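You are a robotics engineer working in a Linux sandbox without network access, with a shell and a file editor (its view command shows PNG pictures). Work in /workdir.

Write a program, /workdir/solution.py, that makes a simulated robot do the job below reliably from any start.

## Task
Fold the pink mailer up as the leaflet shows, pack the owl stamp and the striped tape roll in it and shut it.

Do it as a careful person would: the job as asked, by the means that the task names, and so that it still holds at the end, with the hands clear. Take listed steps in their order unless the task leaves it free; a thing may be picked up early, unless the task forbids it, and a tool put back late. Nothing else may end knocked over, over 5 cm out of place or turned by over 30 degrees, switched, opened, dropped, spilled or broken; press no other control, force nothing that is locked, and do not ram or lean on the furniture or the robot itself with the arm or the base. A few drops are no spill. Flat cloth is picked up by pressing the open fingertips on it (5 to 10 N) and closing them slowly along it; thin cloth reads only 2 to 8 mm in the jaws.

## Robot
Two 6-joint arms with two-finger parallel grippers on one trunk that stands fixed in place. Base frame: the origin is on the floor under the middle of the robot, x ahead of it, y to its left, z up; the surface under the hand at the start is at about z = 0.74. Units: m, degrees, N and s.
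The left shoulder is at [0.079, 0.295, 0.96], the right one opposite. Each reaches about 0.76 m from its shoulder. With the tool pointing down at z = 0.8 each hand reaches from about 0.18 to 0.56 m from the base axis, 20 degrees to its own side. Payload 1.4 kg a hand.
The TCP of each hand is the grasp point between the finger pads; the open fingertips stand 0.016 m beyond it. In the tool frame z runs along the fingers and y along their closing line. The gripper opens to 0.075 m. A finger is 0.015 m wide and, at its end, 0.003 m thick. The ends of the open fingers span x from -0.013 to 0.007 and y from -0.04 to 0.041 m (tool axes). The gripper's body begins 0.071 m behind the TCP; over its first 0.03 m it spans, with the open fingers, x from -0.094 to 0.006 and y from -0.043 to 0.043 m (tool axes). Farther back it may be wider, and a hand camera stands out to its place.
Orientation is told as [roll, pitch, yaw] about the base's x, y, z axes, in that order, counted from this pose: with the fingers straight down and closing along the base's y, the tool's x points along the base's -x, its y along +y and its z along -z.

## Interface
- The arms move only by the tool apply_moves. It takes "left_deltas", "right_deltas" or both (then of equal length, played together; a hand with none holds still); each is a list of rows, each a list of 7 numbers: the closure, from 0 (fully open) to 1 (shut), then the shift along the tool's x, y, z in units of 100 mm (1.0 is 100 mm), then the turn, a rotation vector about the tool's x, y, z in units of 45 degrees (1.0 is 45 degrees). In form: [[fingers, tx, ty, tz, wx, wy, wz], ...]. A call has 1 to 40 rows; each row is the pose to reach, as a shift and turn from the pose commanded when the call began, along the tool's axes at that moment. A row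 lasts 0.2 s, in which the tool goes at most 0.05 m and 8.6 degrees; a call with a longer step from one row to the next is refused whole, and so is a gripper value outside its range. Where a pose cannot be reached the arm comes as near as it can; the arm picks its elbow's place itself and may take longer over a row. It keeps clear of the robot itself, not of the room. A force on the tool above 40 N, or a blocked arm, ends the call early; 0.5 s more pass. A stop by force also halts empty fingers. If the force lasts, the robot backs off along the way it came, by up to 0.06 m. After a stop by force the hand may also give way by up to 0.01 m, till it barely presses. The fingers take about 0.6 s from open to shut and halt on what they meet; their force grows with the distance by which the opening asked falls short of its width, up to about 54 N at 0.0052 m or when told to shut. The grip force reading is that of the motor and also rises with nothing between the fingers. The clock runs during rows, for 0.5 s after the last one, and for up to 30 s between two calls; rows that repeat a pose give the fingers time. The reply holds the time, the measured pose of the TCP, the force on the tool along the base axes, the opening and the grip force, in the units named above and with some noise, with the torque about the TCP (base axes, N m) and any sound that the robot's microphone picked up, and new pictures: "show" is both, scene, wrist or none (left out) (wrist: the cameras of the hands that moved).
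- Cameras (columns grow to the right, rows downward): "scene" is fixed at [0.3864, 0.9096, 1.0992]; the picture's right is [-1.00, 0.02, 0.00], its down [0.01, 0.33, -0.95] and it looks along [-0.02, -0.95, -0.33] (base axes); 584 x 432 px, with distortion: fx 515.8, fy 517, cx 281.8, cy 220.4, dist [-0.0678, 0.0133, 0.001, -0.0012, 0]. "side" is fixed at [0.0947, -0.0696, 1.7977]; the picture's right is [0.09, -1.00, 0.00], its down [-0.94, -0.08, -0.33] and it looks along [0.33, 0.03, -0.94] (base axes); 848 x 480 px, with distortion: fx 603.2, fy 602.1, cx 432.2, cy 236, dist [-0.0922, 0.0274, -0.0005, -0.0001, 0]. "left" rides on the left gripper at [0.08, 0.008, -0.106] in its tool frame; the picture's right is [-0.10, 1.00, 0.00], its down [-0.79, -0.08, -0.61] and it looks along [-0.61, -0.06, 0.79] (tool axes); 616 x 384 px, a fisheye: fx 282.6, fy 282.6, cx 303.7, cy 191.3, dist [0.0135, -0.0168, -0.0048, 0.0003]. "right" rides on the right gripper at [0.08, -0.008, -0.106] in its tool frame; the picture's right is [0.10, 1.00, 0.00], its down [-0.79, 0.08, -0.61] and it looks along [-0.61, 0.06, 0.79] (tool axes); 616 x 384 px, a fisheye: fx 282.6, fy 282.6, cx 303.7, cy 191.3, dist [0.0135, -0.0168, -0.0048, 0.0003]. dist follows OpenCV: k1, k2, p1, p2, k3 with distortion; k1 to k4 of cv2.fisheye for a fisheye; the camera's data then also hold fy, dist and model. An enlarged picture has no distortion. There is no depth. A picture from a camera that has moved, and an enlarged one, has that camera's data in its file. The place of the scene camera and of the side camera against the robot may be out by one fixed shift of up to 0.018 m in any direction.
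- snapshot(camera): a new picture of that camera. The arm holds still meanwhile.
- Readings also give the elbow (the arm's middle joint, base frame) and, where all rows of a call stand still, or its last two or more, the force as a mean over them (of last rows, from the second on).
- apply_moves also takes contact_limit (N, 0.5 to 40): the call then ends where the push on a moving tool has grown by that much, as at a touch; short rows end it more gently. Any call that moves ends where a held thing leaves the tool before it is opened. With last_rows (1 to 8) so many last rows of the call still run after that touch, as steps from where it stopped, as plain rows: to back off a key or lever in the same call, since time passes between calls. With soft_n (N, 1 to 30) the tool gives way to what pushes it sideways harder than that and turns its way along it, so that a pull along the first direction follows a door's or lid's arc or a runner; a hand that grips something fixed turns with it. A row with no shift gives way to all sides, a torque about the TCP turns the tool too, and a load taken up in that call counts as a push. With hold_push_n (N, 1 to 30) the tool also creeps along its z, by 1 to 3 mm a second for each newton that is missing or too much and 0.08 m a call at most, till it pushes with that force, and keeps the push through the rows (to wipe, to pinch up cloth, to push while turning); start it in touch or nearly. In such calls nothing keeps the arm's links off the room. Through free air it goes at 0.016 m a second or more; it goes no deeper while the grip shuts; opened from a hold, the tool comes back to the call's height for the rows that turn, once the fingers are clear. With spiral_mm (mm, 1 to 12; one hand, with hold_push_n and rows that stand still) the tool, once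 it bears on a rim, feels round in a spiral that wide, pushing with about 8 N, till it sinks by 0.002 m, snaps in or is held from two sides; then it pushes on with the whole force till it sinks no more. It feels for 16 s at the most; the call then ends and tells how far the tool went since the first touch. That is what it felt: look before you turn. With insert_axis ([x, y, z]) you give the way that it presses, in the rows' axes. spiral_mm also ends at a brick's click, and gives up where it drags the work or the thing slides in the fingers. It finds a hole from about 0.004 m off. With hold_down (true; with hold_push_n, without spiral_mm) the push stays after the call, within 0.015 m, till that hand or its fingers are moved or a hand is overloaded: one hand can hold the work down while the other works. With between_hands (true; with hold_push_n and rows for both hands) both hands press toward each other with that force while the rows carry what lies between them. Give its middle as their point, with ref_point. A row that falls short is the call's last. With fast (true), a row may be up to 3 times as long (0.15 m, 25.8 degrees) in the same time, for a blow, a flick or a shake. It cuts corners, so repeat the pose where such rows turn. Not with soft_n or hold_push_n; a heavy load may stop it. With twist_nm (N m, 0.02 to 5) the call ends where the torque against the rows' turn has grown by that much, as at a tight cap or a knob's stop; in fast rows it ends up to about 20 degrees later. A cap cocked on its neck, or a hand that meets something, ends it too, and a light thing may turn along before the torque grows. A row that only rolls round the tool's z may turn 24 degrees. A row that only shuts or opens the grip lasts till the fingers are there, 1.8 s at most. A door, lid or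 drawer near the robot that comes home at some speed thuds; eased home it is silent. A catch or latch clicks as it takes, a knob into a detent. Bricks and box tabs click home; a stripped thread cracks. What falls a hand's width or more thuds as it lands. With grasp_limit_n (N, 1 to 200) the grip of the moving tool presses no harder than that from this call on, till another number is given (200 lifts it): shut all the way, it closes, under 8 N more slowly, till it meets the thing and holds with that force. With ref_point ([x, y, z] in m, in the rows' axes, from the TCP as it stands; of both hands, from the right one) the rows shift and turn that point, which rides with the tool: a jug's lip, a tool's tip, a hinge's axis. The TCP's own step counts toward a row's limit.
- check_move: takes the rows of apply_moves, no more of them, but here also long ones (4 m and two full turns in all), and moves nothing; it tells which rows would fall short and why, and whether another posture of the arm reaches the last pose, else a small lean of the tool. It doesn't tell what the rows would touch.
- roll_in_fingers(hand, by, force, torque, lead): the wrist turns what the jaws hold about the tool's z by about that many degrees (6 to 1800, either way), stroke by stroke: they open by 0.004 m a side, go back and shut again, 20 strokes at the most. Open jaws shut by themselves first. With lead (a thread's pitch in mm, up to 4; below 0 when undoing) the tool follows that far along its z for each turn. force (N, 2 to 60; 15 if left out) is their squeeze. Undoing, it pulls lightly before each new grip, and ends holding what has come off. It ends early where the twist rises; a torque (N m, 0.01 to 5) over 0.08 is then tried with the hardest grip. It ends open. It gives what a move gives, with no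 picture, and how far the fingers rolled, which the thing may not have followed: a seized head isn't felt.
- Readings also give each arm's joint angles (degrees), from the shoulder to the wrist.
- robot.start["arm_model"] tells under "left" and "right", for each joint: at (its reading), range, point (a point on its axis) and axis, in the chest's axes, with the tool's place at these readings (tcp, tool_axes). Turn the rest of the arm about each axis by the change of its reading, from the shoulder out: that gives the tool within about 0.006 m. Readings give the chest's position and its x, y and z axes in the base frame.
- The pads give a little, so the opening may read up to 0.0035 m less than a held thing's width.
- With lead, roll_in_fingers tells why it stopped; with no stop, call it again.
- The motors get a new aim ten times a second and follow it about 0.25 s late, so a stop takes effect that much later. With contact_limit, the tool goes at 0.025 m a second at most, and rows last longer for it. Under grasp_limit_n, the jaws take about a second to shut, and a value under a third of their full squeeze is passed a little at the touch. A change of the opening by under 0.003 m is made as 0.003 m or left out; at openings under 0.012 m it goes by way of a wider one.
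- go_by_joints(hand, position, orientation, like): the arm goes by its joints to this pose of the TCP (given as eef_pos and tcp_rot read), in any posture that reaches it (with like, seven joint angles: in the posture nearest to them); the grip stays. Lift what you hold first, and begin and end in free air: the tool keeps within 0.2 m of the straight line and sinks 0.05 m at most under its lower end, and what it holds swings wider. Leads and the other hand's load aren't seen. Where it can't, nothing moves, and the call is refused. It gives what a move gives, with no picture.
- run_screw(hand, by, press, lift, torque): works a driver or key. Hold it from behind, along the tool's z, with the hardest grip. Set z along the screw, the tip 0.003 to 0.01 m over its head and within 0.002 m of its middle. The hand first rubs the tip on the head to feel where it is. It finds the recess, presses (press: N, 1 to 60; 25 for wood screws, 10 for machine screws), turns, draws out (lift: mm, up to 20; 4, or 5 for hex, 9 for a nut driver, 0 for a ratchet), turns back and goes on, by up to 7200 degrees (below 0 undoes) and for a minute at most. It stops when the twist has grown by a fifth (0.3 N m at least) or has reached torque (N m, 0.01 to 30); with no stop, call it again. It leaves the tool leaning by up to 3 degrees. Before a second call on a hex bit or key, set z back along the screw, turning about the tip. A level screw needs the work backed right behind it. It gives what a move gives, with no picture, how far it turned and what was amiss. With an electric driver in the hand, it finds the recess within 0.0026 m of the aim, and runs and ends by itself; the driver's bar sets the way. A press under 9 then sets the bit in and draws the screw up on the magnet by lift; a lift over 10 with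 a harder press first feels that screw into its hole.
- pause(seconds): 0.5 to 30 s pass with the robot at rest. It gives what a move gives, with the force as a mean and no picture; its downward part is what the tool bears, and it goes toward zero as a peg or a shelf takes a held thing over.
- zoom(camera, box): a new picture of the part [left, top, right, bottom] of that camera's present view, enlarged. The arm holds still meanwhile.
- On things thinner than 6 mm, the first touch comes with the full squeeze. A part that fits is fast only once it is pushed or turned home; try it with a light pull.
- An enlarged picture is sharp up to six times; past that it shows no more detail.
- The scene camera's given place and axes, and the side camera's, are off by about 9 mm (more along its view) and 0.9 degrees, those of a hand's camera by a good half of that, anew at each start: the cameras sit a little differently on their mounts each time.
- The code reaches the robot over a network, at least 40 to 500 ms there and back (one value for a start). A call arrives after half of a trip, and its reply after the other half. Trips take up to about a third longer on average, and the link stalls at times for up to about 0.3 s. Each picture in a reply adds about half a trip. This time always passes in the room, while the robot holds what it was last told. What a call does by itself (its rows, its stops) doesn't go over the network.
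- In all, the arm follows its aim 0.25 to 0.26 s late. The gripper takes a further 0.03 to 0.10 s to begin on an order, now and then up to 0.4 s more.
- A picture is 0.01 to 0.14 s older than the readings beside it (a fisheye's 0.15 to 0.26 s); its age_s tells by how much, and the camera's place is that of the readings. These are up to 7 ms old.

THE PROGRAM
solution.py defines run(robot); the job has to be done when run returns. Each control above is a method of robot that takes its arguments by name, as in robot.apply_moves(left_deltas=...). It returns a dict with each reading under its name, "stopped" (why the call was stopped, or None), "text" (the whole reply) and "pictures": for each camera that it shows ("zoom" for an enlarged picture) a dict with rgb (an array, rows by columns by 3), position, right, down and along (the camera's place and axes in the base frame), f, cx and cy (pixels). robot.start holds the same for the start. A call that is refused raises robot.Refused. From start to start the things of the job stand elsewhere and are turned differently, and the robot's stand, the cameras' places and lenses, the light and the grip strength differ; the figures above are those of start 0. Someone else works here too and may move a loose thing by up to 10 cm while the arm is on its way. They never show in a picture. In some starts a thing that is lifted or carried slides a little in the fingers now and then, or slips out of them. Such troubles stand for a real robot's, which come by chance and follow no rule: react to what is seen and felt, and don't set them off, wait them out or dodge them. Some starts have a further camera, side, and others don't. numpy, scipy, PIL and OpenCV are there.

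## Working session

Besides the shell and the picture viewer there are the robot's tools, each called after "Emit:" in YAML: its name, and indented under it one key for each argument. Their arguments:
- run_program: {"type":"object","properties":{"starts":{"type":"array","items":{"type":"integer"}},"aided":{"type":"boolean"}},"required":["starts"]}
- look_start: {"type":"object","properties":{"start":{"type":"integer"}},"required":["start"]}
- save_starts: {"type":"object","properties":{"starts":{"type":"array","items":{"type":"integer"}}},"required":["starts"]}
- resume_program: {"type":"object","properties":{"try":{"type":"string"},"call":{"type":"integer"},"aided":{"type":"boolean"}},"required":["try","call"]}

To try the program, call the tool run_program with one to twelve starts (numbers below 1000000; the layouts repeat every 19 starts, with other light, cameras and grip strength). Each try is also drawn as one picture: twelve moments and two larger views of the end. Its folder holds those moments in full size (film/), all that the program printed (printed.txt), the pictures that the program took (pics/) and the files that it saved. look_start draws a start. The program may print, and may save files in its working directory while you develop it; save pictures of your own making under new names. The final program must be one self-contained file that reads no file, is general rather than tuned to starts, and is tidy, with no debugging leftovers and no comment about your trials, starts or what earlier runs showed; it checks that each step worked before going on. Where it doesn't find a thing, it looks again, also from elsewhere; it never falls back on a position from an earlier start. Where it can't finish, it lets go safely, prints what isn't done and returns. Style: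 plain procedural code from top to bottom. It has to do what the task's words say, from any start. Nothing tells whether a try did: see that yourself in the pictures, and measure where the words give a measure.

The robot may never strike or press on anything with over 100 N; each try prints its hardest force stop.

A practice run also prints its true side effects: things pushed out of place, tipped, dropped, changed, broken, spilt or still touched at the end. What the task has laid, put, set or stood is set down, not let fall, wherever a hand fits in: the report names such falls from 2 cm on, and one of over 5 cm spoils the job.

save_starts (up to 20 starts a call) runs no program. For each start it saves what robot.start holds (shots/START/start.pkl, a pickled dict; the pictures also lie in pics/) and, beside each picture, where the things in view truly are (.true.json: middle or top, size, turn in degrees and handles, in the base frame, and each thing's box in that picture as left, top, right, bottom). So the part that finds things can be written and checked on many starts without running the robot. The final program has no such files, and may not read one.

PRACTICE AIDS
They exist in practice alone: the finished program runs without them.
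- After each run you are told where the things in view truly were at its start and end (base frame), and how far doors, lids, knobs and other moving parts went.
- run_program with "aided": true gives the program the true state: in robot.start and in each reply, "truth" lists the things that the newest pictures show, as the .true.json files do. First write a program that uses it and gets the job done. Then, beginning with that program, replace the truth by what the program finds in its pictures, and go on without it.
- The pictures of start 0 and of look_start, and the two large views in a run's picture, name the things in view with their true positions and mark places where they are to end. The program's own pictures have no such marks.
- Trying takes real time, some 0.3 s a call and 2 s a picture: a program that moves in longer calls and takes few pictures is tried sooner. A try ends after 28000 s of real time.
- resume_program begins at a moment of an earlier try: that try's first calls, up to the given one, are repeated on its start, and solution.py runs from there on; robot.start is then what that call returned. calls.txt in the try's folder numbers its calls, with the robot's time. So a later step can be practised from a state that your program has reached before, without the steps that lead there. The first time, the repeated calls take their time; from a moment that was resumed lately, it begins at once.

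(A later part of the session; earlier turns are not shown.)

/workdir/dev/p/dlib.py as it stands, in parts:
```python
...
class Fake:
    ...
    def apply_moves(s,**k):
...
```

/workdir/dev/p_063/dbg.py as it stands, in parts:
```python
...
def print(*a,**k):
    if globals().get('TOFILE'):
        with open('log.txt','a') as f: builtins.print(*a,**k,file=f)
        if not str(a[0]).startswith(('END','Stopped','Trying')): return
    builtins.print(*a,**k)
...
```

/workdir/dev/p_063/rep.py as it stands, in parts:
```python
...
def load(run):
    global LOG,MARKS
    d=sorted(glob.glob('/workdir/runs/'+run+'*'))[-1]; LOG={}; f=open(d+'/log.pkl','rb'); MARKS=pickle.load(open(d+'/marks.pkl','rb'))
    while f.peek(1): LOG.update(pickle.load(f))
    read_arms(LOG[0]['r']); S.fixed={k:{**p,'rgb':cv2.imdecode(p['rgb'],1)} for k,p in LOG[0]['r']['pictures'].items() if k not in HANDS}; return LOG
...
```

```bash
cd /workdir/runs; for r in 063_start111 063_start120; do echo $r; cat $r/printed.txt; python3 - <<EOF
import glob,re,json,numpy as np
# pictures of the right/left hand looking down at the tray
fs=sorted(glob.glob('$r/pics/*_right.json')+glob.glob('$r/pics/*_left.json'))
for f in fs:
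    j=json.load(open(f)); p=j['position']
    if p[1]<-0.0 and p[2]<1.05 and j['along'][2]<-0.5: print(f.split('/')[-1],p,end='; ')
print()
EOF
done; grep -h "slip\|left the tool" */log.txt */printed.txt | cut -c1-200 | sort | uniq -c | sort -rn | head -20
```

```text
063_start111
Trying again to pack the stamp and the tape: the tape roll is not in the fingers
423_right.json [0.4505, -0.0134, 0.9192]; 653_left.json [0.4734, -0.0701, 0.9726]; 701_right.json [0.4282, -0.1782, 0.9473]; 719_right.json [0.4792, -0.2184, 0.947]; 
063_start120
Trying again to pack the stamp and the tape: the tape roll is not in the fingers
104_right.json [0.3071, -0.0651, 0.9072]; 268_right.json [0.3678, -0.058, 0.9518]; 429_right.json [0.332, -0.0155, 0.9272]; 677_right.json [0.3998, -0.2794, 0.953]; 730_right.json [0.3079, -0.3286, 0.9524]; 747_right.json [0.3192, -0.2427, 0.9532]; 
      3    MSG 498 ['stopped in row 2 (right hand): the held thing left the tool; the commanded pose is now the measured one']
      2    MSG 625 ['stopped in row 1 (left hand): the held thing left the tool; the commanded pose is now the measured one']
      2    MSG 547 ['stopped in row 2 (right hand): the held thing left the tool; the commanded pose is now the measured one']
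      2    MSG 529 ['stopped in row 2 (left hand): the held thing left the tool; the commanded pose is now the measured one']
      2    MSG 525 ['stopped in row 2 (left hand): the held thing left the tool; the commanded pose is now the measured one']
      2    MSG 500 ['stopped in row 3 (right hand): the held thing left the tool; the commanded pose is now the measured one']
      2    MSG 498 ['stopped in row 2 (left hand): the held thing left the tool; the commanded pose is now the measured one']
      2    MSG 446 ['stopped in row 2 (left hand): the held thing left the tool; the commanded pose is now the measured one']
      2    MSG 417 ['stopped in row 2 (left hand): the held thing left the tool; the commanded pose is now the measured one']
      2    MSG 406 ['stopped in row 2 (left hand): the held thing left the tool; the commanded pose is now the measured one']
      1 TROUBLE a move was cut short: stopped in row 2 (right hand): the held thing left the tool; the commanded pose is now the measured one
      1    MSG 875 ['stopped in row 3 (left hand): the held thing left the tool; the commanded pose is now the measured one']
      1    MSG 870 ['stopped in row 3 (left hand): the held thing left the tool; the commanded pose is now the measured one']
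      1    MSG 840 ['stopped in row 3 (left hand): the held thing left the tool; the commanded pose is now the measured one']
      1    MSG 812 ['stopped in row 10 (left hand): the held thing left the tool; the commanded pose is now the measured one']
      1    MSG 803 ['stopped in row 3 (left hand): the held thing left the tool; the commanded pose is now the measured one']
      1    MSG 801 ['stopped in row 3 (left hand): the held thing left the tool; the commanded pose is now the measured one']
      1    MSG 776 ['stopped in row 16 (left hand): the held thing left the tool; the commanded pose is now the measured one']
      1    MSG 739 ['stopped in row 3 (left hand): the held thing left the tool; the commanded pose is now the measured one']
      1    MSG 724 ['stopped in row 2 (left hand): the held thing left the tool; the commanded pose is now the measured one']
```

```bash
cd /workdir/runs; python3 - <<'EOF'
import cv2,numpy as np,glob
def row(r,ns): 
    return np.hstack([cv2.resize(cv2.imread(glob.glob('%s/pics/%03d_*.png'%(r,n))[0]),(616,384)) for n in ns])
cv2.imwrite('/workdir/m.png',np.vstack([row('063_start111',(701,719)),row('063_start120',(730,747))]))
EOF
ls 063_start111/pics | grep png | awk -F_ '$1>=695 && $1<=725' | tr '\n' ' '; echo;  ls 063_start120/pics | grep png | awk -F_ '$1>=725 && $1<=750' | tr '\n' ' '; cat /tmp/n1.txt /tmp/n2.txt | cut -c1-60
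```

```text
695_left.png 696_zoom.png 697_zoom.png 698_right.png 701_right.png 709_left.png 710_right.png 712_zoom.png 713_zoom.png 714_scene.png 715_side.png 716_left.png 717_right.png 719_right.png 
725_zoom.png 726_zoom.png 727_right.png 730_right.png 738_left.png 739_right.png 740_zoom.png 741_zoom.png 742_scene.png 743_side.png 744_left.png 745_right.png 747_right.png 0 0 ok None 118s | | car:l52/0 | car:l75/0 | car:l90/0 | | c
2 2 ok ('owl stamp', array([0.414, -0.2, 106.523])) 115s | |
4 4 ok ('tape roll', array([0.439, -0.261, 108.548])) 76s | 
6 6 ok None 86s | dra:l43/0 | car:l52/0 | | car:l50/0 | car:
8 8 ok None 57s | dra:l44/0 | car:l88/0 | car:l73/0 | car:l7
10 10 ok ('owl stamp', array([0.538, -0.08, 49.928])) 103s |
12 12 ok ('tape roll', array([0.509, -0.176, 95.93])) 123s |
14 14 ok ('owl stamp', array([0.597, -0.154, 121.449])) 80s 
1 1 ok ('owl stamp', array([0.307, -0.257, -67.86])) 95s | |
3 3 ok ('owl stamp', array([0.343, -0.165, 135.933])) 155s |
5 5 ok None 109s | | car:l58/0 | car:l48/0 | car:r49/0 | car
7 7 ok None 118s | | car:l53/0 | car:l52/0 | car:l88/0 | | c
9 9 ok None 173s | | | car:l68/0 car:l86/0 | | car:l90/0 | c
11 11 ok None 96s | dra:l66/0 | | car:l61/0 | car:l82/0 | | 
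```

View /workdir/m.png

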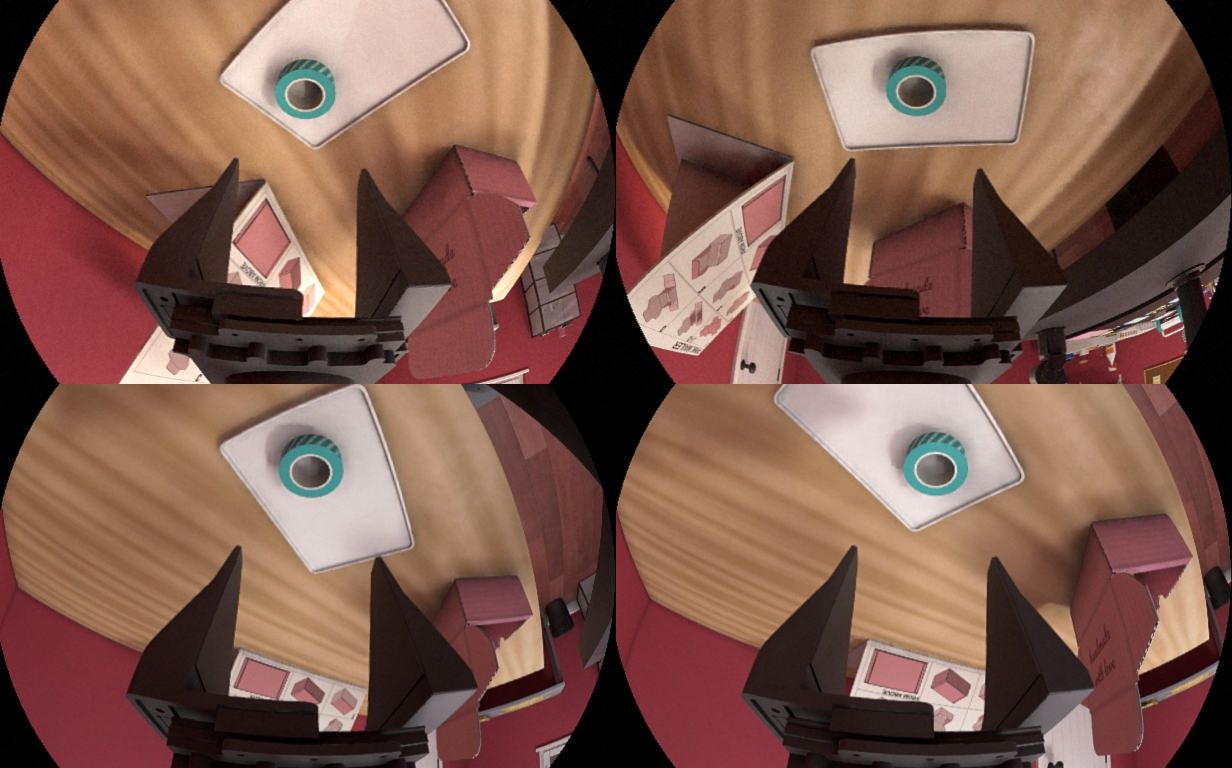

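```bash
cd /workdir/runs; sed -n 700,722p 063_start111/calls.txt | tr '\n' ';'; echo; sed -n 728,750p 063_start120/calls.txt | tr '\n' ';'; echo; grep -c . 063_start111/calls.txt; ls 063_start111/pics | tail -2; grep -n "snapshot" 063_start111/calls.txt | sed -n 1,400p | awk '{print $1}' | tail -75 | tr '\n' ' '; sed -n 655,700p 063_start111/calls.txt | tr '\n' ';'
```

```text
700 1495.8 s apply_moves;701 1496.3 s snapshot;702 1497.0 s zoom;703 1497.7 s zoom;704 1498.5 s snapshot;705 1508.5 s apply_moves;706 1509.0 s snapshot;707 1510.7 s apply_moves;708 1512.1 s apply_moves;709 1516.2 s apply_moves;710 1516.7 s snapshot;711 1517.4 s zoom;712 1518.1 s zoom;713 1518.9 s snapshot;714 1524.0 s apply_moves;715 1524.5 s snapshot;716 1526.4 s apply_moves;717 1527.8 s apply_moves;718 1529.2 s apply_moves;719 1530.7 s apply_moves;720 1532.5 s apply_moves;721 1534.1 s apply_moves;722 1535.7 s apply_moves;
728 1269.3 s apply_moves;729 1270.4 s apply_moves;730 1271.4 s apply_moves;731 1272.4 s apply_moves;732 1273.7 s apply_moves;733 1276.7 s apply_moves;734 1276.8 s snapshot;735 1277.0 s zoom;736 1277.2 s zoom;737 1277.4 s snapshot;738 1287.3 s apply_moves;739 1288.1 s apply_moves;740 1288.3 s snapshot;741 1289.4 s apply_moves;742 1293.2 s apply_moves;743 1293.3 s snapshot;744 1293.5 s zoom;745 1293.8 s zoom;746 1294.0 s snapshot;747 1298.6 s apply_moves;748 1298.8 s snapshot;749 1300.0 s apply_moves;750 1301.0 s apply_moves;
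831
888_right.json
888_right.png
504:504 554:554 558:558 561:561 566:566 567:567 568:568 569:569 570:570 571:571 572:572 573:573 575:575 583:583 586:586 588:588 595:595 598:598 600:600 608:608 616:616 619:619 621:621 623:623 624:624 625:625 626:626 627:627 628:628 629:629 630:630 632:632 641:641 644:644 647:647 655:655 656:656 659:659 660:660 661:661 662:662 664:664 671:671 678:678 681:681 684:684 686:686 687:687 688:688 689:689 691:691 701:701 704:704 706:706 710:710 713:713 715:715 736:736 739:739 742:742 745:745 749:749 752:752 754:754 775:775 778:778 781:781 788:788 791:791 794:794 817:817 820:820 822:822 827:827 830:830 655 1396.5 s snapshot;656 1397.2 s snapshot;657 1398.0 s zoom;658 1398.7 s zoom;659 1399.8 s snapshot;660 1400.5 s snapshot;661 1401.2 s snapshot;662 1401.9 s snapshot;663 1406.9 s apply_moves;664 1407.4 s snapshot;665 1409.6 s apply_moves;666 1411.0 s apply_moves;667 1413.2 s apply_moves;668 1416.8 s apply_moves;669 1419.9 s apply_moves;670 1425.7 s apply_moves;671 1426.2 s snapshot;672 1428.0 s apply_moves;673 1430.2 s apply_moves;674 1431.9 s apply_moves;675 1434.5 s apply_moves;676 1436.5 s apply_moves;677 1440.4 s apply_moves;678 1440.9 s snapshot;679 1441.6 s zoom;680 1442.4 s zoom;681 1443.1 s snapshot;682 1454.9 s apply_moves;683 1459.7 s apply_moves;684 1460.2 s snapshot;685 1465.5 s apply_moves;686 1466.0 s snapshot;687 1466.7 s snapshot;688 1467.4 s snapshot;689 1468.1 s snapshot;690 1476.9 s apply_moves;691 1477.3 s snapshot;692 1479.0 s apply_moves;693 1482.2 s apply_moves;694 1485.4 s apply_moves;695 1486.7 s apply_moves;696 1488.1 s apply_moves;697 1489.5 s apply_moves;698 1490.9 s apply_moves;699 1492.4 s apply_moves;700 1495.8 s apply_moves;
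```

```bash
cd /workdir; sed -n 644,655p runs/063_start111/calls.txt | tr '\n' ';'; cat > solution.py <<'EOF'
def run(robot):
    r = robot.snapshot(camera='right')
    print([(t['name'], t['centre']) for t in r['truth'] if 'tape' in t['name'] or t['name']=='tray'], r['right_eef_pos'], r['right_tcp_rot'], r['right_opening'])
    r = robot.apply_moves(right_deltas=[[1,0,0,0,0,0,0]]*6, grasp_limit_n=20, show='wrist')
    print([(t['name'], t['centre']) for t in r['truth'] if 'tape' in t['name'] or t['name']=='tray'], r['right_eef_pos'], r['right_tcp_rot'], r['right_opening'])
EOF
```

```text
644 1363.4 s snapshot;645 1369.6 s apply_moves;646 1374.0 s apply_moves;647 1374.5 s snapshot;648 1376.8 s apply_moves;649 1378.2 s apply_moves;650 1380.3 s apply_moves;651 1386.5 s apply_moves;652 1387.7 s apply_moves;653 1391.5 s apply_moves;654 1396.0 s apply_moves;655 1396.5 s snapshot;
```

Emit:
resume_program:
  try: "063_start111"
  call: 650
  aided: true

```text
start 111: the program crashed; ended at 1381 s after 1 calls; force stops 0; side effects: none; picture: runs/064_start111/film.png
truly, at the start (base frame, m): pink mailer middle [0.31, 0.209, 0.741], turned -97.0 degrees; owl stamp middle [0.403, -0.102, 0.753], turned -65.0 degrees; pink mailer inside top [0.314, 0.209, 0.743], turned -97.0 degrees; striped tape roll middle [0.48, -0.074, 0.753], turned 110.0 degrees; pink mailer left outer wall middle [0.325, 0.329, 0.741], turned to -0.0 degrees (shut 90.0, open 0.0); pink mailer left back ear middle [0.404, 0.306, 0.741], turned to 0.0 degrees (shut 90.0, open 0.0); pink mailer left wall top middle [0.329, 0.363, 0.741], turned to -0.0 degrees (shut 90.0, open 0.0); pink mailer left inner wall middle [0.333, 0.397, 0.741], turned to -0.0 degrees (shut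 90.0, open 0.0); pink mailer back wall middle [0.393, 0.199, 0.741], turned to -0.0 degrees (shut 90.0, open 0.0); pink mailer left front ear middle [0.242, 0.326, 0.741], turned to -0.0 degrees (shut 90.0, open 0.0); pink mailer left lid wing middle [0.485, 0.289, 0.741], turned to 0.0 degrees (shut 90.0, open 0.0); pink mailer front wall middle [0.228, 0.219, 0.741], turned to 0.0 degrees (shut 90.0, open 0.0); pink mailer lid middle [0.474, 0.19, 0.741], turned to -0.0 degrees (shut 90.0, open 0.0); pink mailer right back ear middle [0.379, 0.093, 0.741], turned to 0.0 degrees (shut 90.0, open 0.0); pink mailer right outer wall middle [0.296, 0.09, 0.741], turned to -0.0 degrees (shut 90.0, open 0.0); pink mailer tuck flap middle [0.551, 0.181, 0.741], turned to -0.0 degrees (shut 90.0, open 0.0)
truly, at the end (base frame, m): pink mailer middle [0.371, 0.152, 0.741], turned -125.0 degrees; owl stamp middle [0.389, 0.176, 0.752], turned -35.0 degrees; pink mailer inside top [0.375, 0.15, 0.743], turned -125.0 degrees; striped tape roll middle [0.456, -0.092, 0.753], turned 110.0 degrees; order tray middle [0.44, -0.088, 0.744], turned -70.0 degrees; pink mailer right lid wing middle [0.358, 0.04, 0.854], turned to 0.1 degrees (shut 90.0, open 0.0); pink mailer right back ear middle [0.347, 0.066, 0.772], turned to 89.4 degrees (shut 90.0, open 0.0); pink mailer back wall middle [0.414, 0.123, 0.773], turned to 89.6 degrees (shut 90.0, open 0.0); pink mailer right outer wall middle [0.321, 0.08, 0.773], turned to 89.6 degrees (shut 90.0, open 0.0); pink mailer right inner wall middle [0.325, 0.085, 0.775], turned to 95.0 degrees (shut 90.0, open 0.0); pink mailer right wall top middle [0.323, 0.082, 0.805], turned to 84.3 degrees (shut 90.0, open 0.0); pink mailer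 lid middle [0.415, 0.122, 0.854], turned to -0.7 degrees (shut 90.0, open 0.0); pink mailer right front ear middle [0.299, 0.099, 0.772], turned to 89.4 degrees (shut 90.0, open 0.0); pink mailer tuck flap middle [0.416, 0.121, 0.932], turned to -0.0 degrees (shut 90.0, open 0.0); pink mailer left back ear middle [0.444, 0.206, 0.772], turned to 89.4 degrees (shut 90.0, open 0.0); pink mailer left lid wing middle [0.472, 0.204, 0.854], turned to 0.1 degrees (shut 90.0, open 0.0)
truly, parts that move: pink mailer left outer wall turns from 90 (shut) to 0 (open) degrees: -0 at the start, -0.2 to 90.5 on the way, 89.6 at the end; pink mailer left back ear turns from 90 (shut) to 0 (open) degrees: 0 at the start, 0 to 164.1 on the way, 89.4 at the end; pink mailer left wall top turns from 90 (shut) to 0 (open) degrees: -0 at the start, -0.7 to 99.1 on the way, 93.6 at the end; pink mailer left inner wall turns from 90 (shut) to 0 (open) degrees: -0 at the start, -0.1 to 109.7 on the way, 85.7 at the end; pink mailer back wall turns from 90 (shut) to 0 (open) degrees: -0 at the start, -0.1 to 89.6 on the way, 89.6 at the end; pink mailer left front ear turns from 90 (shut) to 0 (open) degrees: -0 at the start, -33.9 to 172 on the way, 89.4 at the end; pink mailer left lid wing turns from 90 (shut) to 0 (open) degrees: 0 at the start, 0 to 0.3 on the way, 0.1 at the end; pink mailer front wall turns from 90 (shut) to 0 (open) degrees: 0 at the start, 0 to 148.4 on the way, 89.3 at the end
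Traceback (most recent call last):
  File "solution.py", line 3, in run
    print([(t['name'], t['centre']) for t in r['truth'] if 'tape' in t['name'] or t['name']=='tray'], r['right_eef_pos'], r['right_tcp_rot'], r['right_opening'])
                                                                                                      ~^^^^^^^^^^^^^^^^^
KeyError: 'right_eef_pos'
```

```bash
cd /workdir; cp dev/solution_063.py solution.py; ls runs/064_start111/pics; cat /tmp/n1.txt /tmp/n2.txt | cut -c1-330 | grep -v "^[0-9] "; python3 - <<'EOF'
import cv2,glob,numpy as np
f=sorted(glob.glob('/workdir/runs/064_start111/pics/*right.png'))[-1]
cv2.imwrite('/workdir/m.png',np.hstack([cv2.imread('/workdir/runs/063_start111/pics/701_right.png'),cv2.imread(f)]))
EOF
```

```text
711_right.json
711_right.png
10 10 ok ('owl stamp', array([0.538, -0.08, 49.928])) 103s | dra:l87/0 dra:l50/0 | dra:l66/0 car:l48/0 | car:l77/0 | car:l89/0 | | car:l71/0 | car:l86/0 | car:l53/0 car:l83/0 car:l86/0 | car:l52/0 car:l80/0
12 12 ok ('tape roll', array([0.509, -0.176, 95.93])) 123s | | car:l62/0 | car:l53/0 | car:l52/0 | car:l63/0 | car:l74/0 car:l87/0 | car:l88/0 | car:l65/0 | car:l54/0 car:l72/0 car:l73/0
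14 14 ok ('owl stamp', array([0.597, -0.154, 121.449])) 80s | dra:l52/0 | car:l65/0 | car:l90/0 car:l71/0 | car:l74/0 | | car:l65/0 car:l54/0 | car:l55/0 | car:l71/0 car:l70/0 car:l60/0 | car:r70/0 car:l71/0 car:l67/0 car:l67/0
16 16 ok ('owl stamp', array([0.364, -0.173, -61.911])) 109s | | car:l70/0 | car:l80/0 | | car:l72/0 | car:l59/0 car:l48/0 | car:l50/0 | car:l53/0 car:l84/0 car:l86/0 | car:l52/0 car:l76/0 car:l80/0
18 18 ok None 73s | dra:l39/0 | car:l55/0 | car:l68/0 car:l94/0 | | | car:l83/0 | car:l57/0 | car:l52/0 car:l79/0 car:l80/0 | car:l58/0 car:l67/0 car:l75/0
20 1 ok None 74s | | | car:l55/0 | car:l80/0 | | car:l69/0 | | car:l52/0 | car:l54/0 car:l85/0
22 3 ok None 154s | | | car:l62/0 | | car:l65/0 | car:l69/0 car:l81/0 | | car:l77/0 car:l69/0 car:l86/0 | car:l54/0 car:l66/0
24 5 ok ('tape roll', array([0.262, -0.289, 3.27])) 83s | | car:l71/0 | car:l81/0 | car:l81/0 | | car:l73/0 car:l74/0 | car:l65/0 | car:l75/0 car:l70/0 | car:l51/0
26 7 ok None 63s | | car:l61/0 | car:l64/0 | car:l50/0 | | car:l69/0 car:l84/0 | | car:l57/0 car:l85/0 car:l58/0 | car:l45/0
28 9 ok None 174s | | | car:l69/0 | | car:l60/0 | car:l68/0 | | car:l78/0 car:l56/0 | car:l56/0 car:l85/0 car:l80/0
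30 11 ok None 94s | dra:l62/0 | | car:l62/0 | car:l69/0 | | car:l70/0 car:l71/0 | car:l72/0 | car:l73/0 car:l66/0 car:l76/0 | car:l49/0 car:l75/0
32 13 ok ('owl stamp', array([0.317, -0.157, -25.618])) 119s | dra:l58/0 | car:l52/0 | car:l84/0 | car:l41/0 | car:l65/0 | car:l51/0 car:l59/0 | car:l52/0 | car:l70/0 car:l63/0 | car:l53/0 car:l77/0 car:l64/0
34 15 ok None 96s | dra:l25/0 | car:l82/0 | car:l50/0 car:l73/0 | car:l79/0 | | car:l75/0 car:l53/0 | car:l52/0 | car:l51/0 | car:l54/0 car:l70/0 car:l76/0
36 17 FAIL could not pack the stamp and the tape ('owl stamp', array([0.259, -0.061, -88.294])) 64s | | car:l51/0 | car:l58/0 | | car:l82/0 | car:l55/0 car:l82/0 | car:l84/0 | !no room for the hands !no room for the hands !no room for the hands !no room for the hands !no room for the hands !no room for the hands !no room for the
11 11 ok None 96s | dra:l66/0 | | car:l61/0 | car:l82/0 | | car:l78/0 car:l85/0 | car:l85/0 | car:l72/0 car:l76/0 car:l81/0 | car:l52/0 car:l85/0 car:l53/4
13 13 ok None 46s | | car:l56/0 | car:l85/0 | | | car:l67/0 | car:l72/0 | car:l54/0 car:l74/0 car:l80/0 | car:l51/0
15 15 ok ('tape roll', array([0.511, -0.041, 134.396])) 61s | dra:l27/0 | car:l80/0 | car:l51/0 car:l91/0 | car:l79/0 | | car:l71/0 car:l86/0 | car:l92/0 | car:l57/0 car:l88/0 | car:l50/0 car:l76/0
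17 17 ok None 79s | | car:l59/0 | car:l55/0 car:l61/0 | car:l85/0 | car:l74/0 | car:l65/0 car:l67/0 | car:l71/0 | car:l71/0 car:l56/0 | car:l62/0
19 0 ok ('owl stamp', array([0.353, -0.155, 2.988])) 120s | | car:l55/0 | car:l62/0 | car:l63/0 | | car:l73/0 car:l45/0 | car:l65/0 car:l70/0 | car:l61/0 car:l80/0 car:l84/0 | car:l48/0 car:l72/0 car:l76/0
21 2 ok ('owl stamp', array([0.412, -0.278, 61.33])) 136s | | | | car:l63/0 | car:l71/0 | car:l72/0 car:l76/0 | car:l65/0 | car:l69/0 car:l75/0 | car:l48/0
23 4 ok None 106s | | car:l87/0 | car:l77/0 | car:l83/0 | | car:l72/0 car:l83/0 | car:l75/0 | car:l66/0 car:l82/0 car:l88/0 | car:l57/0 car:l68/0 car:l72/0
25 6 FAIL could not pack the stamp and the tape ('owl stamp', array([0.439, -0.114, 168.292])) 64s | dra:l36/0 | car:l50/0 | car:l67/0 | car:l75/0 | | car:l75/0 car:l74/0 | car:l66/0 | !no room for the hands !no room for the hands !no room for the hands !no room for the hands !no room for the hands !no room for the hands !no roo
27 8 ok None 120s | dra:l44/0 | car:l80/0 | car:l69/0 | car:l66/0 | car:l44/0 | car:l60/0 | car:l58/0 | car:l57/0 car:l72/0 car:l72/0 | car:l62/0 car:l74/0 car:l40/3
29 10 ok None 100s | dra:l90/0 | dra:l61/0 car:l64/0 | car:l87/0 | car:l87/0 | | car:l82/0 car:l59/0 | car:l59/0 | car:l67/0 car:l72/0 car:l66/0 | car:l50/0
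31 12 ok None 113s | | car:l65/0 | car:l78/0 | car:l64/0 | car:l56/0 | car:l49/0 car:l84/0 | car:l83/0 | car:l51/0 | car:l53/0 car:l73/0 car:l74/0
33 14 ok ('tape roll', array([0.529, -0.227, 195.004])) 89s | dra:l50/0 | car:l72/0 | car:l48/0 car:l96/0 | car:l75/0 | | car:l74/0 car:l53/0 | car:l57/0 | car:l88/0 pic:r7/3 car:l62/0 | car:l58/0 car:l69/0
35 16 ok ('tape roll', array([0.527, -0.009, 52.604])) 149s | | car:l60/0 | car:l76/0 car:l52/0 | car:l59/0 | car:l56/0 | car:l60/0 car:l69/0 | car:l64/0 | car:l57/0 | car:l49/0 car:l84/0 car:l61/0
37 18 ok None 84s | dra:l36/0 | car:l49/0 | car:l69/0 | car:l75/0 | | car:l73/0 car:l56/0 | car:l56/0 | car:l52/0 car:l66/0 | car:l60/0 car:l68/0
```

View /workdir/m.png

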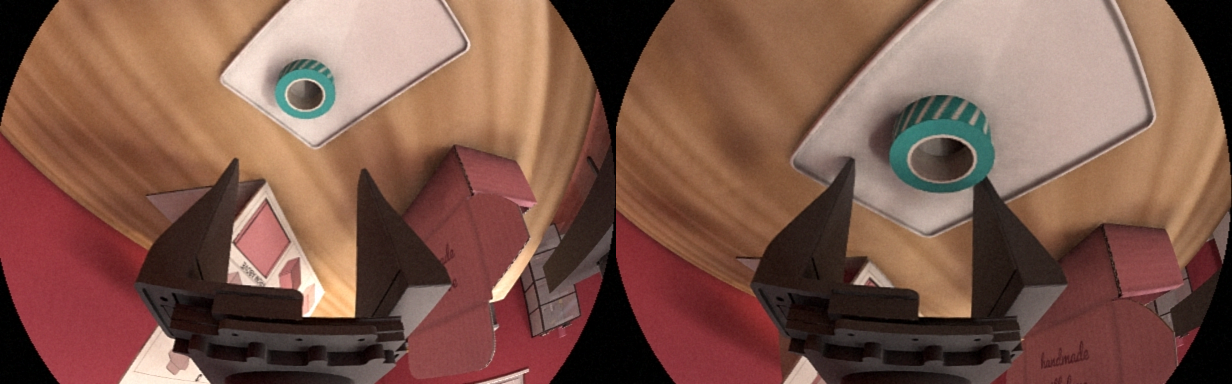

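```bash
cd /workdir/runs; echo "runs that packed both:"; grep -l "MARK shut the lid" */log.txt | wc -l; grep -H "Trying again to pack\|Trying again to shut" */printed.txt | sed 's/printed.txt:Trying again to//' | uniq -c; echo; grep -H "Trying again" 05[5-9]*/printed.txt 06*/printed.txt | sed 's/.*Trying again to//' | sort | uniq -c | sort -rn; echo; for f in 05*/log.txt 06*/log.txt; do python3 - "$f" <<'EOF'
import sys,re
t=open(sys.argv[1]).read()
for k in ('owl','tape'):
    p=[tuple(map(float,m)) for m in re.findall(r'item %s .*T\[\s*(-?\d+)\s+(-?\d+)\s+\d+\] (-?[\d.]+)'%k,t)]
    p=[q for q in p if q[1]<-40]
    u=[q for i,q in enumerate(p) if i==0 or abs(q[0]-p[i-1][0])+abs(q[1]-p[i-1][1])>8]
    if len(u)>1: print(sys.argv[1],k,u)
EOF
done
```

```text
runs that packed both:
18
      1 059_start58/ pack the stamp and the tape: the mailer is not to be seen
      1 059_start64/ shut the lid: the left hand is held up
      2 060_start79/ shut the lid: the right hand is held up
      3 060_start79/ shut the lid: the left hand is held up
      1 060_start81/ shut the lid: the mailer is not where it was
      1 060_start85/ shut the lid: the left hand is held up
      1 060_start88/ pack the stamp and the tape: a move was cut short: stopped in row 1 (right hand): the force on the tool passed its limit at 40 N (the readings are from after the stop); the commanded pose is now the measured one
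      1 061_start100/ shut the lid: the right hand is held up
      1 061_start101/ shut the lid: the left hand is held up
      1 061_start106/ shut the lid: the left hand is held up
      1 061_start94/ pack the stamp and the tape: the tape roll is not in the fingers
      1 061_start97/ pack the stamp and the tape: no room for the hands
      1 063_start111/ pack the stamp and the tape: the tape roll is not in the fingers
      7 063_start113/ pack the stamp and the tape: no room for the hands
      1 063_start120/ pack the stamp and the tape: the tape roll is not in the fingers

     35  lock the sides: the right hand is held up
     28  lock the sides: the left hand is held up
     27  lock the sides: the side has sprung open
     16  lock the sides: the tab has not clicked
      8  pack the stamp and the tape: no room for the hands
      8  lock the sides: the mailer is not where it was
      8  lock the sides: injected
      7  shut the lid: the left hand is held up
      6  fold the tuck flap: the right hand is held up
      4  lock the sides: the mailer is not to be seen
      3  shut the lid: the right hand is held up
      3  pack the stamp and the tape: the tape roll is not in the fingers
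      3  lock the sides: a pose is out of reach
      2  lock the sides: a move was cut short: stopped in row 2 (left hand): the force on the tool passed its limit at 40 N (the readings are from after the stop); the commanded pose is now the measured one
      2  fold the front wall up: the right hand is held up
      2  fold the front ears in: the mailer is not to be seen
      1  shut the lid: the mailer is not where it was
      1  pack the stamp and the tape: the mailer is not to be seen
      1  pack the stamp and the tape: a move was cut short: stopped in row 1 (right hand): the force on the tool passed its limit at 40 N (the readings are from after the stop); the commanded pose is now the measured one
      1  lock the sides: a move was cut short: stopped in row 7 (left hand): the arm was blocked; the commanded pose is now the measured one
      1  lock the sides: a move was cut short: stopped in row 5 (left hand): the force on the tool passed its limit at 47 N (the readings are from after the stop); the commanded pose is now the measured one
      1  lock the sides: a move was cut short: stopped in row 3 (left hand): the force on the tool passed its limit at 43 N (the readings are from after the stop); the commanded pose is now the measured one
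      1  lock the sides: a move was cut short: stopped in row 3 (left hand): the force on the tool passed its limit at 40 N (the readings are from after the stop); the commanded pose is now the measured one
      1  lock the sides: a move was cut short: stopped in row 2 (left hand): the force on the tool passed its limit at 47 N (the readings are from after the stop); the commanded pose is now the measured one
      1  lift the front and side flaps: a move was cut short: stopped in row 1 (right hand): the force on the tool passed its limit at 40 N (the readings are from after the stop); the commanded pose is now the measured one
      1  fold the tuck flap: the left hand is held up
      1  fold the front ears in: the mailer is not where it was
      1  fold the back ears: the right hand is held up
      1  fold the back ears: a move was cut short: stopped in row 4 (right hand): the force on the tool passed its limit at 40 N (the readings are from after the stop); the commanded pose is now the measured one

056_start0/log.txt tape [(438.0, -57.0, 168.0), (449.0, -59.0, 164.0)]
061_start94/log.txt tape [(500.0, -213.0, 19.0), (471.0, -164.0, 23.0)]
```

```bash
cd /workdir/dev/p; export OMP_NUM_THREADS=1 OPENBLAS_NUM_THREADS=1; grep -n "MARK lock the sides" /workdir/runs/061_start94/log.txt | cut -c1-60; grep -A45 "MARK lock the sides" /workdir/runs/061_start94/log.txt | tail -48 | cut -c1-170 | head -5; sed -n '/MARK pack/,/MARK pack/p' /workdir/runs/061_start94/log.txt | cut -c1-170 | head -40; grep -B22 -A12 "Trying again to pack" /workdir/runs/060_start88/log.txt | cut -c1-200
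```

```text
303:464 == MARK lock the sides cpu76 t910 box 409,88,-123,0 
371:558 == MARK lock the sides cpu93 t1091 box 399,172,-67,0
523 t [34 5 53] t1029 r[33.1 6.5 55.4] F[-0.3 1.1 -1.2] o58.4 g1 box 398,171,-67,0 row=85.5 rwt=76.4 riw=30.5
--
558 == MARK lock the sides cpu93 t1091 box 399,172,-67,0 fw=89 bw=89.3 lfe=89.4 lbe=89.4 low=89.6 lwt=90.2 liw=89.1 rfe=89.4 rbe=89.4 row=89.6 rwt=90.2 riw=89.2
   item owl  s[494 -27 -90]0.32 l[481 -129 198]0.65 r[470 -145 -155]0.59 T[473 -136 753] -156 0
   tray [485 -180 20] [0.35 0.64 0.97] None
620 == MARK pack the stamp and the tape cpu111 t1220 box 415,117,-137,0 fw=89.3 bw=89.6 l=-1 lfe=89.4 lbe=89.4 low=89.6 lwt=90.1 liw=89.3 rfe=89.4 rbe=89.5 row=89.6 rwt=9
   item tape s[331 -79 167]0.00 l[496 -203 4]0.24 r[494 -214 -112]0.85 T[500 -213 753] 19 0
   tray [480 -175 20] [0.24 0.36 1] None
   item tape s[326 -74 167]0.00 l[496 -203 139]0.24 r[494 -214 23]0.85 T[500 -213 753] 19 0
   places leaf[799 225 -11] tray[480 -175 20] tape[494 -214 23] edge 0.299
  move [0.408 0.119 -137.167] -> [0.41 0.054 -132.713] room 17 cost 4/3 n134 from 10 cost 8
  go left room 74/74 cost 0 [15 33 106 41 89 58] carry_ways front wall -0.02 -1 0
629 see l?0.01/0.40 e[-7 2 -0]   t1234 box 415,117,-137,0
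631 see sc0.73/0.70 r0.80/0.80 e[-5 2 0]   t1234 box 415,117,-137,0
635 carried t1244 l[27.3 -6.5 41.9] F[0.2 0.2 -0.9] o2.5 g55 box 417,56,-133,0
640 see l?0.08/0.45 sc0.72/0.71 r0.78/0.78 e[-4 3 1]   t1248 box 416,57,-133,0
  go right room 25/18 cost 2 [11 47 88 38 77 -61] pick_ways tape roll 140 -15
   item tape r[500 -207 148]1.00 T[500 -213 753] 19 0
646 down t1262 r[137.2 245.3 14.6] F[-0.2 -0.1 -1.4] o67.6 g0 box 416,57,-133,0
647 gripped t1268 r[137.7 244.1 11.3] F[0 -0.1 -0.1] o0.0 g21 box 416,57,-133,0
Trying again to pack the stamp and the tape: the tape roll is not in the fingers
647 TROUBLE t1268 box 416,57,-133,0
653 see l0.97/0.97 r0.85/0.82 sc0.81/0.80 e[-4 2 -0]   t1277 box 416,57,-133,0
   item tape s[326 -74 167]0.00 l[651 -21 70]0.12 r[469 -161 -64]0.90 T[471 -164 753] 23 0
  go right room 37/18 cost 2 [19 43 96 26 88 -7] pick_ways tape roll 180 -15
   item tape r[469 -157 -70]1.00 T[471 -164 753] 23 0
662 down t1290 r[118 190.1 16.4] F[-0.5 -0 -1.8] o68.0 g0 box 416,57,-133,0
663 gripped t1294 r[118.3 188.9 13.7] F[-0.2 0 -0.6] o47.3 g16 box 416,57,-133,0
  go right room 18/18 cost 4 [46 66 51 48 90 -1] put_ways tape roll -0.028 1 -15
666 see r?0.13/0.00 e[-4 2 -0]   t1304 box 416,57,-133,0
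668 see sc0.69/0.69 l0.94/0.94 e[-4 3 -0]   t1304 box 416,57,-133,0
669 above t1307 r[-27.5 0.8 97.9] F[0.4 -0.3 0.4] o47.3 g16 box 416,57,-133,0
670 t [-28 0 56] t1309 r[-28.5 -0.1 59.7] F[0.1 -0.3 -0.9] o47.3 g16 box 416,57,-133,0
671 t [-28 0 26] t1310 r[-28.3 -0.8 28.1] F[-0.3 -0.2 -1.3] o47.3 g16 box 416,57,-133,0
672 set t1313 r[-23.6 -1.2 13.8] F[-0.9 0 -4.6] o47.3 g16 box 416,57,-133,0
673 opened t1314 r[-23 -1 11.9] F[-0.8 0 -4.2] o52.3 g0 box 417,57,-133,0
677 see r0.84/0.87 sc0.72/0.71 l0.84/0.87 e[-5 4 -0]   t1318 box 417,56,-133,0
679 see r0.96/0.96 e[-5 4 1]   t1326 box 419,55,-133,0
   item tape r[431 78 122]0.84 T[436 73 752] 44 0
679 == MARK pack the stamp and the tape cpu119 t1326 box 419,55,-133,0 fw=89.4 bw=89.6 l=-1.2 lfe=89.4 lbe=89.4 low=89.6 lwt=90 liw=89.3 rfe=89.4 rbe=89.5 row=89.6 rwt=89
507 see r0.89/0.89 e[-9 -8 -1] fw:93/89.1 lwt:88/91.8 rwt:88/80.2 riw:92/99.1  t924 box 393,147,-86,0 fw=89.1 bw=89
512 hold t932 r[83.9 -27.4 62.3] F[-0.3 0.6 -13.2] o0.0 g43 box 393,147,-86,0 liw=88.6 rwt=92.8 riw=86.5
517 see l0.90/0.90 sc0.91/0.90 r0.86/0.87 e[-10 -7 -0] liw:92/88.2 rwt:88/92.9 riw:92/86.5  t941 box 393,148,-87,0 low=89.6 lwt=91.2
517 == MARK lock the sides cpu104 t941 box 393,148,-87,0 fw=89.1 bw=89.2 lfe=89.4 lbe=89.4 low=89.6 lwt=91.2 liw=88.2 rfe=89.4 rbe=89.4 row=89.6 rwt=92.9 riw=86.5
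   item owl  s[371 -42 -162]0.25 l[358 28 -162]0.28 r[530 -78 154]0.56 T[546 -62 753] 155 0
   tray [509 -109 -31] [0.29 0.29 0.88] None
   item owl  s[371 -42 -162]0.25 l[353 51 108]0.31 r[530 -78 154]0.56 T[546 -62 753] 155 0
   item tape s[493 -139 34]0.35 l[483 -125 -121]0.60 r[489 -147 63]0.83 T[505 -133 753] -30 0
   places leaf[664 120 1] tray[509 -109 -31] owl [530 -78 154] tape[489 -147 63] edge 0.202
  move [0.383 0.141 -87.428] -> [0.353 0.143 -120.724] room 13 cost 2/2 n246 from None
  go left room 58/58 cost 0 [35 25 118 36 90 -53] carry_ways front wall -0.02 1 0
528 see l0.82/0.63 e[-10 -7 -0] liw:92/88.2 rwt:87/92.9 riw:91/86.5  t962 box 393,148,-87,0
534 carried t973 l[-47.2 -60.2 42.2] F[-1 -0.2 -2.4] o2.4 g56 box 367,147,-120,1
539 see l0.86/0.76 sc0.92/0.90 r0.87/0.89 e[-10 -5 -1] fw:93/89.4 liw:92/88.2 rwt:87/92.8 riw:91/86.5  t977 box 366,147,-120,0
  go right room 26/14 cost 2 [25 64 55 49 81 -39] pick_ways owl stamp 0 -15
   item owl  r[534 -65 155]0.82 T[546 -62 753] 155 0
  go right room 24/14 cost 2 [26 67 49 52 81 -38] pick_ways owl stamp 0 -15
   item owl  r[539 -61 154]0.86 T[546 -62 753] 155 0
548 down t993 r[79.3 261.5 17] F[-0.6 0.2 -1.5] o62.1 g0 box 366,147,-120,0
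549 gripped t996 r[78.8 261.6 14] F[-0 -0.1 -0.4] o41.7 g16 box 366,147,-120,0
  go right room 14/14 cost 2 [56 58 67 40 89 -3] put_ways owl stamp 0.028 1 -15
   MSG 551 ['stopped in row 1 (right hand): the force on the tool passed its limit at 40 N (the readings are from after the']
Trying again to pack the stamp and the tape: a move was cut short: stopped in row 1 (right hand): the force on the tool passed its limit at 40 N (the readings are from after the stop); the commanded p
551 TROUBLE t1002 box 366,147,-120,0
   MSG 553 ["right hand out of reach, approached as far as the arm can: row 6 (row 6: the arm can't take that pose from thi", 'stopped in row 6 (right hand): the force on the tool passed its limit at 
558 see l0.98/0.98 r0.98/0.90 sc0.96/0.94 e[-9 -6 -1] fw:93/89.4 liw:91/88.2 rwt:87/92.8 riw:91/86.5  t1010 box 366,147,-120,0
  go right room 13/14 cost 2 [56 58 67 40 89 -3] put_ways owl stamp 0.028 1 -15
560 see r?0.07/0.60 e[-9 -6 -1] fw:93/89.4 liw:91/88.2 rwt:87/92.8 riw:91/86.5  t1018 box 366,147,-120,0
562 see sc0.89/0.89 l0.96/0.96 e[-9 -6 -1] fw:93/89.4 liw:91/88.2 rwt:87/92.8 riw:91/86.5  t1018 box 366,147,-120,0
564 above t1021 r[28.4 0.2 98] F[-0.1 -0.2 -0.2] o41.7 g16 box 366,147,-120,0
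565 t [28 0 56] t1023 r[28 2 57.8] F[-0.4 -0.3 -1.1] o41.7 g16 box 366,147,-120,0
566 t [28 0 26] t1025 r[29.6 0.2 24.2] F[-0.4 -0.2 -0.6] o41.7 g16 box 366,147,-120,0
567 set t1027 r[31 -0.4 13.8] F[-1.1 -0.1 -4.1] o41.7 g16 box 366,147,-120,0
568 opened t1028 r[30.8 0.5 13.6] F[-1.1 -0.2 -4] o46.6 g0 box 366,147,-120,0
572 see r0.72/0.65 sc0.89/0.88 l0.97/0.97 e[-10 -6 -1] fw:93/89.4 liw:91/88.2 rwt:87/92.8 riw:91/86.5  t1032 box 366,147,-120,0
```

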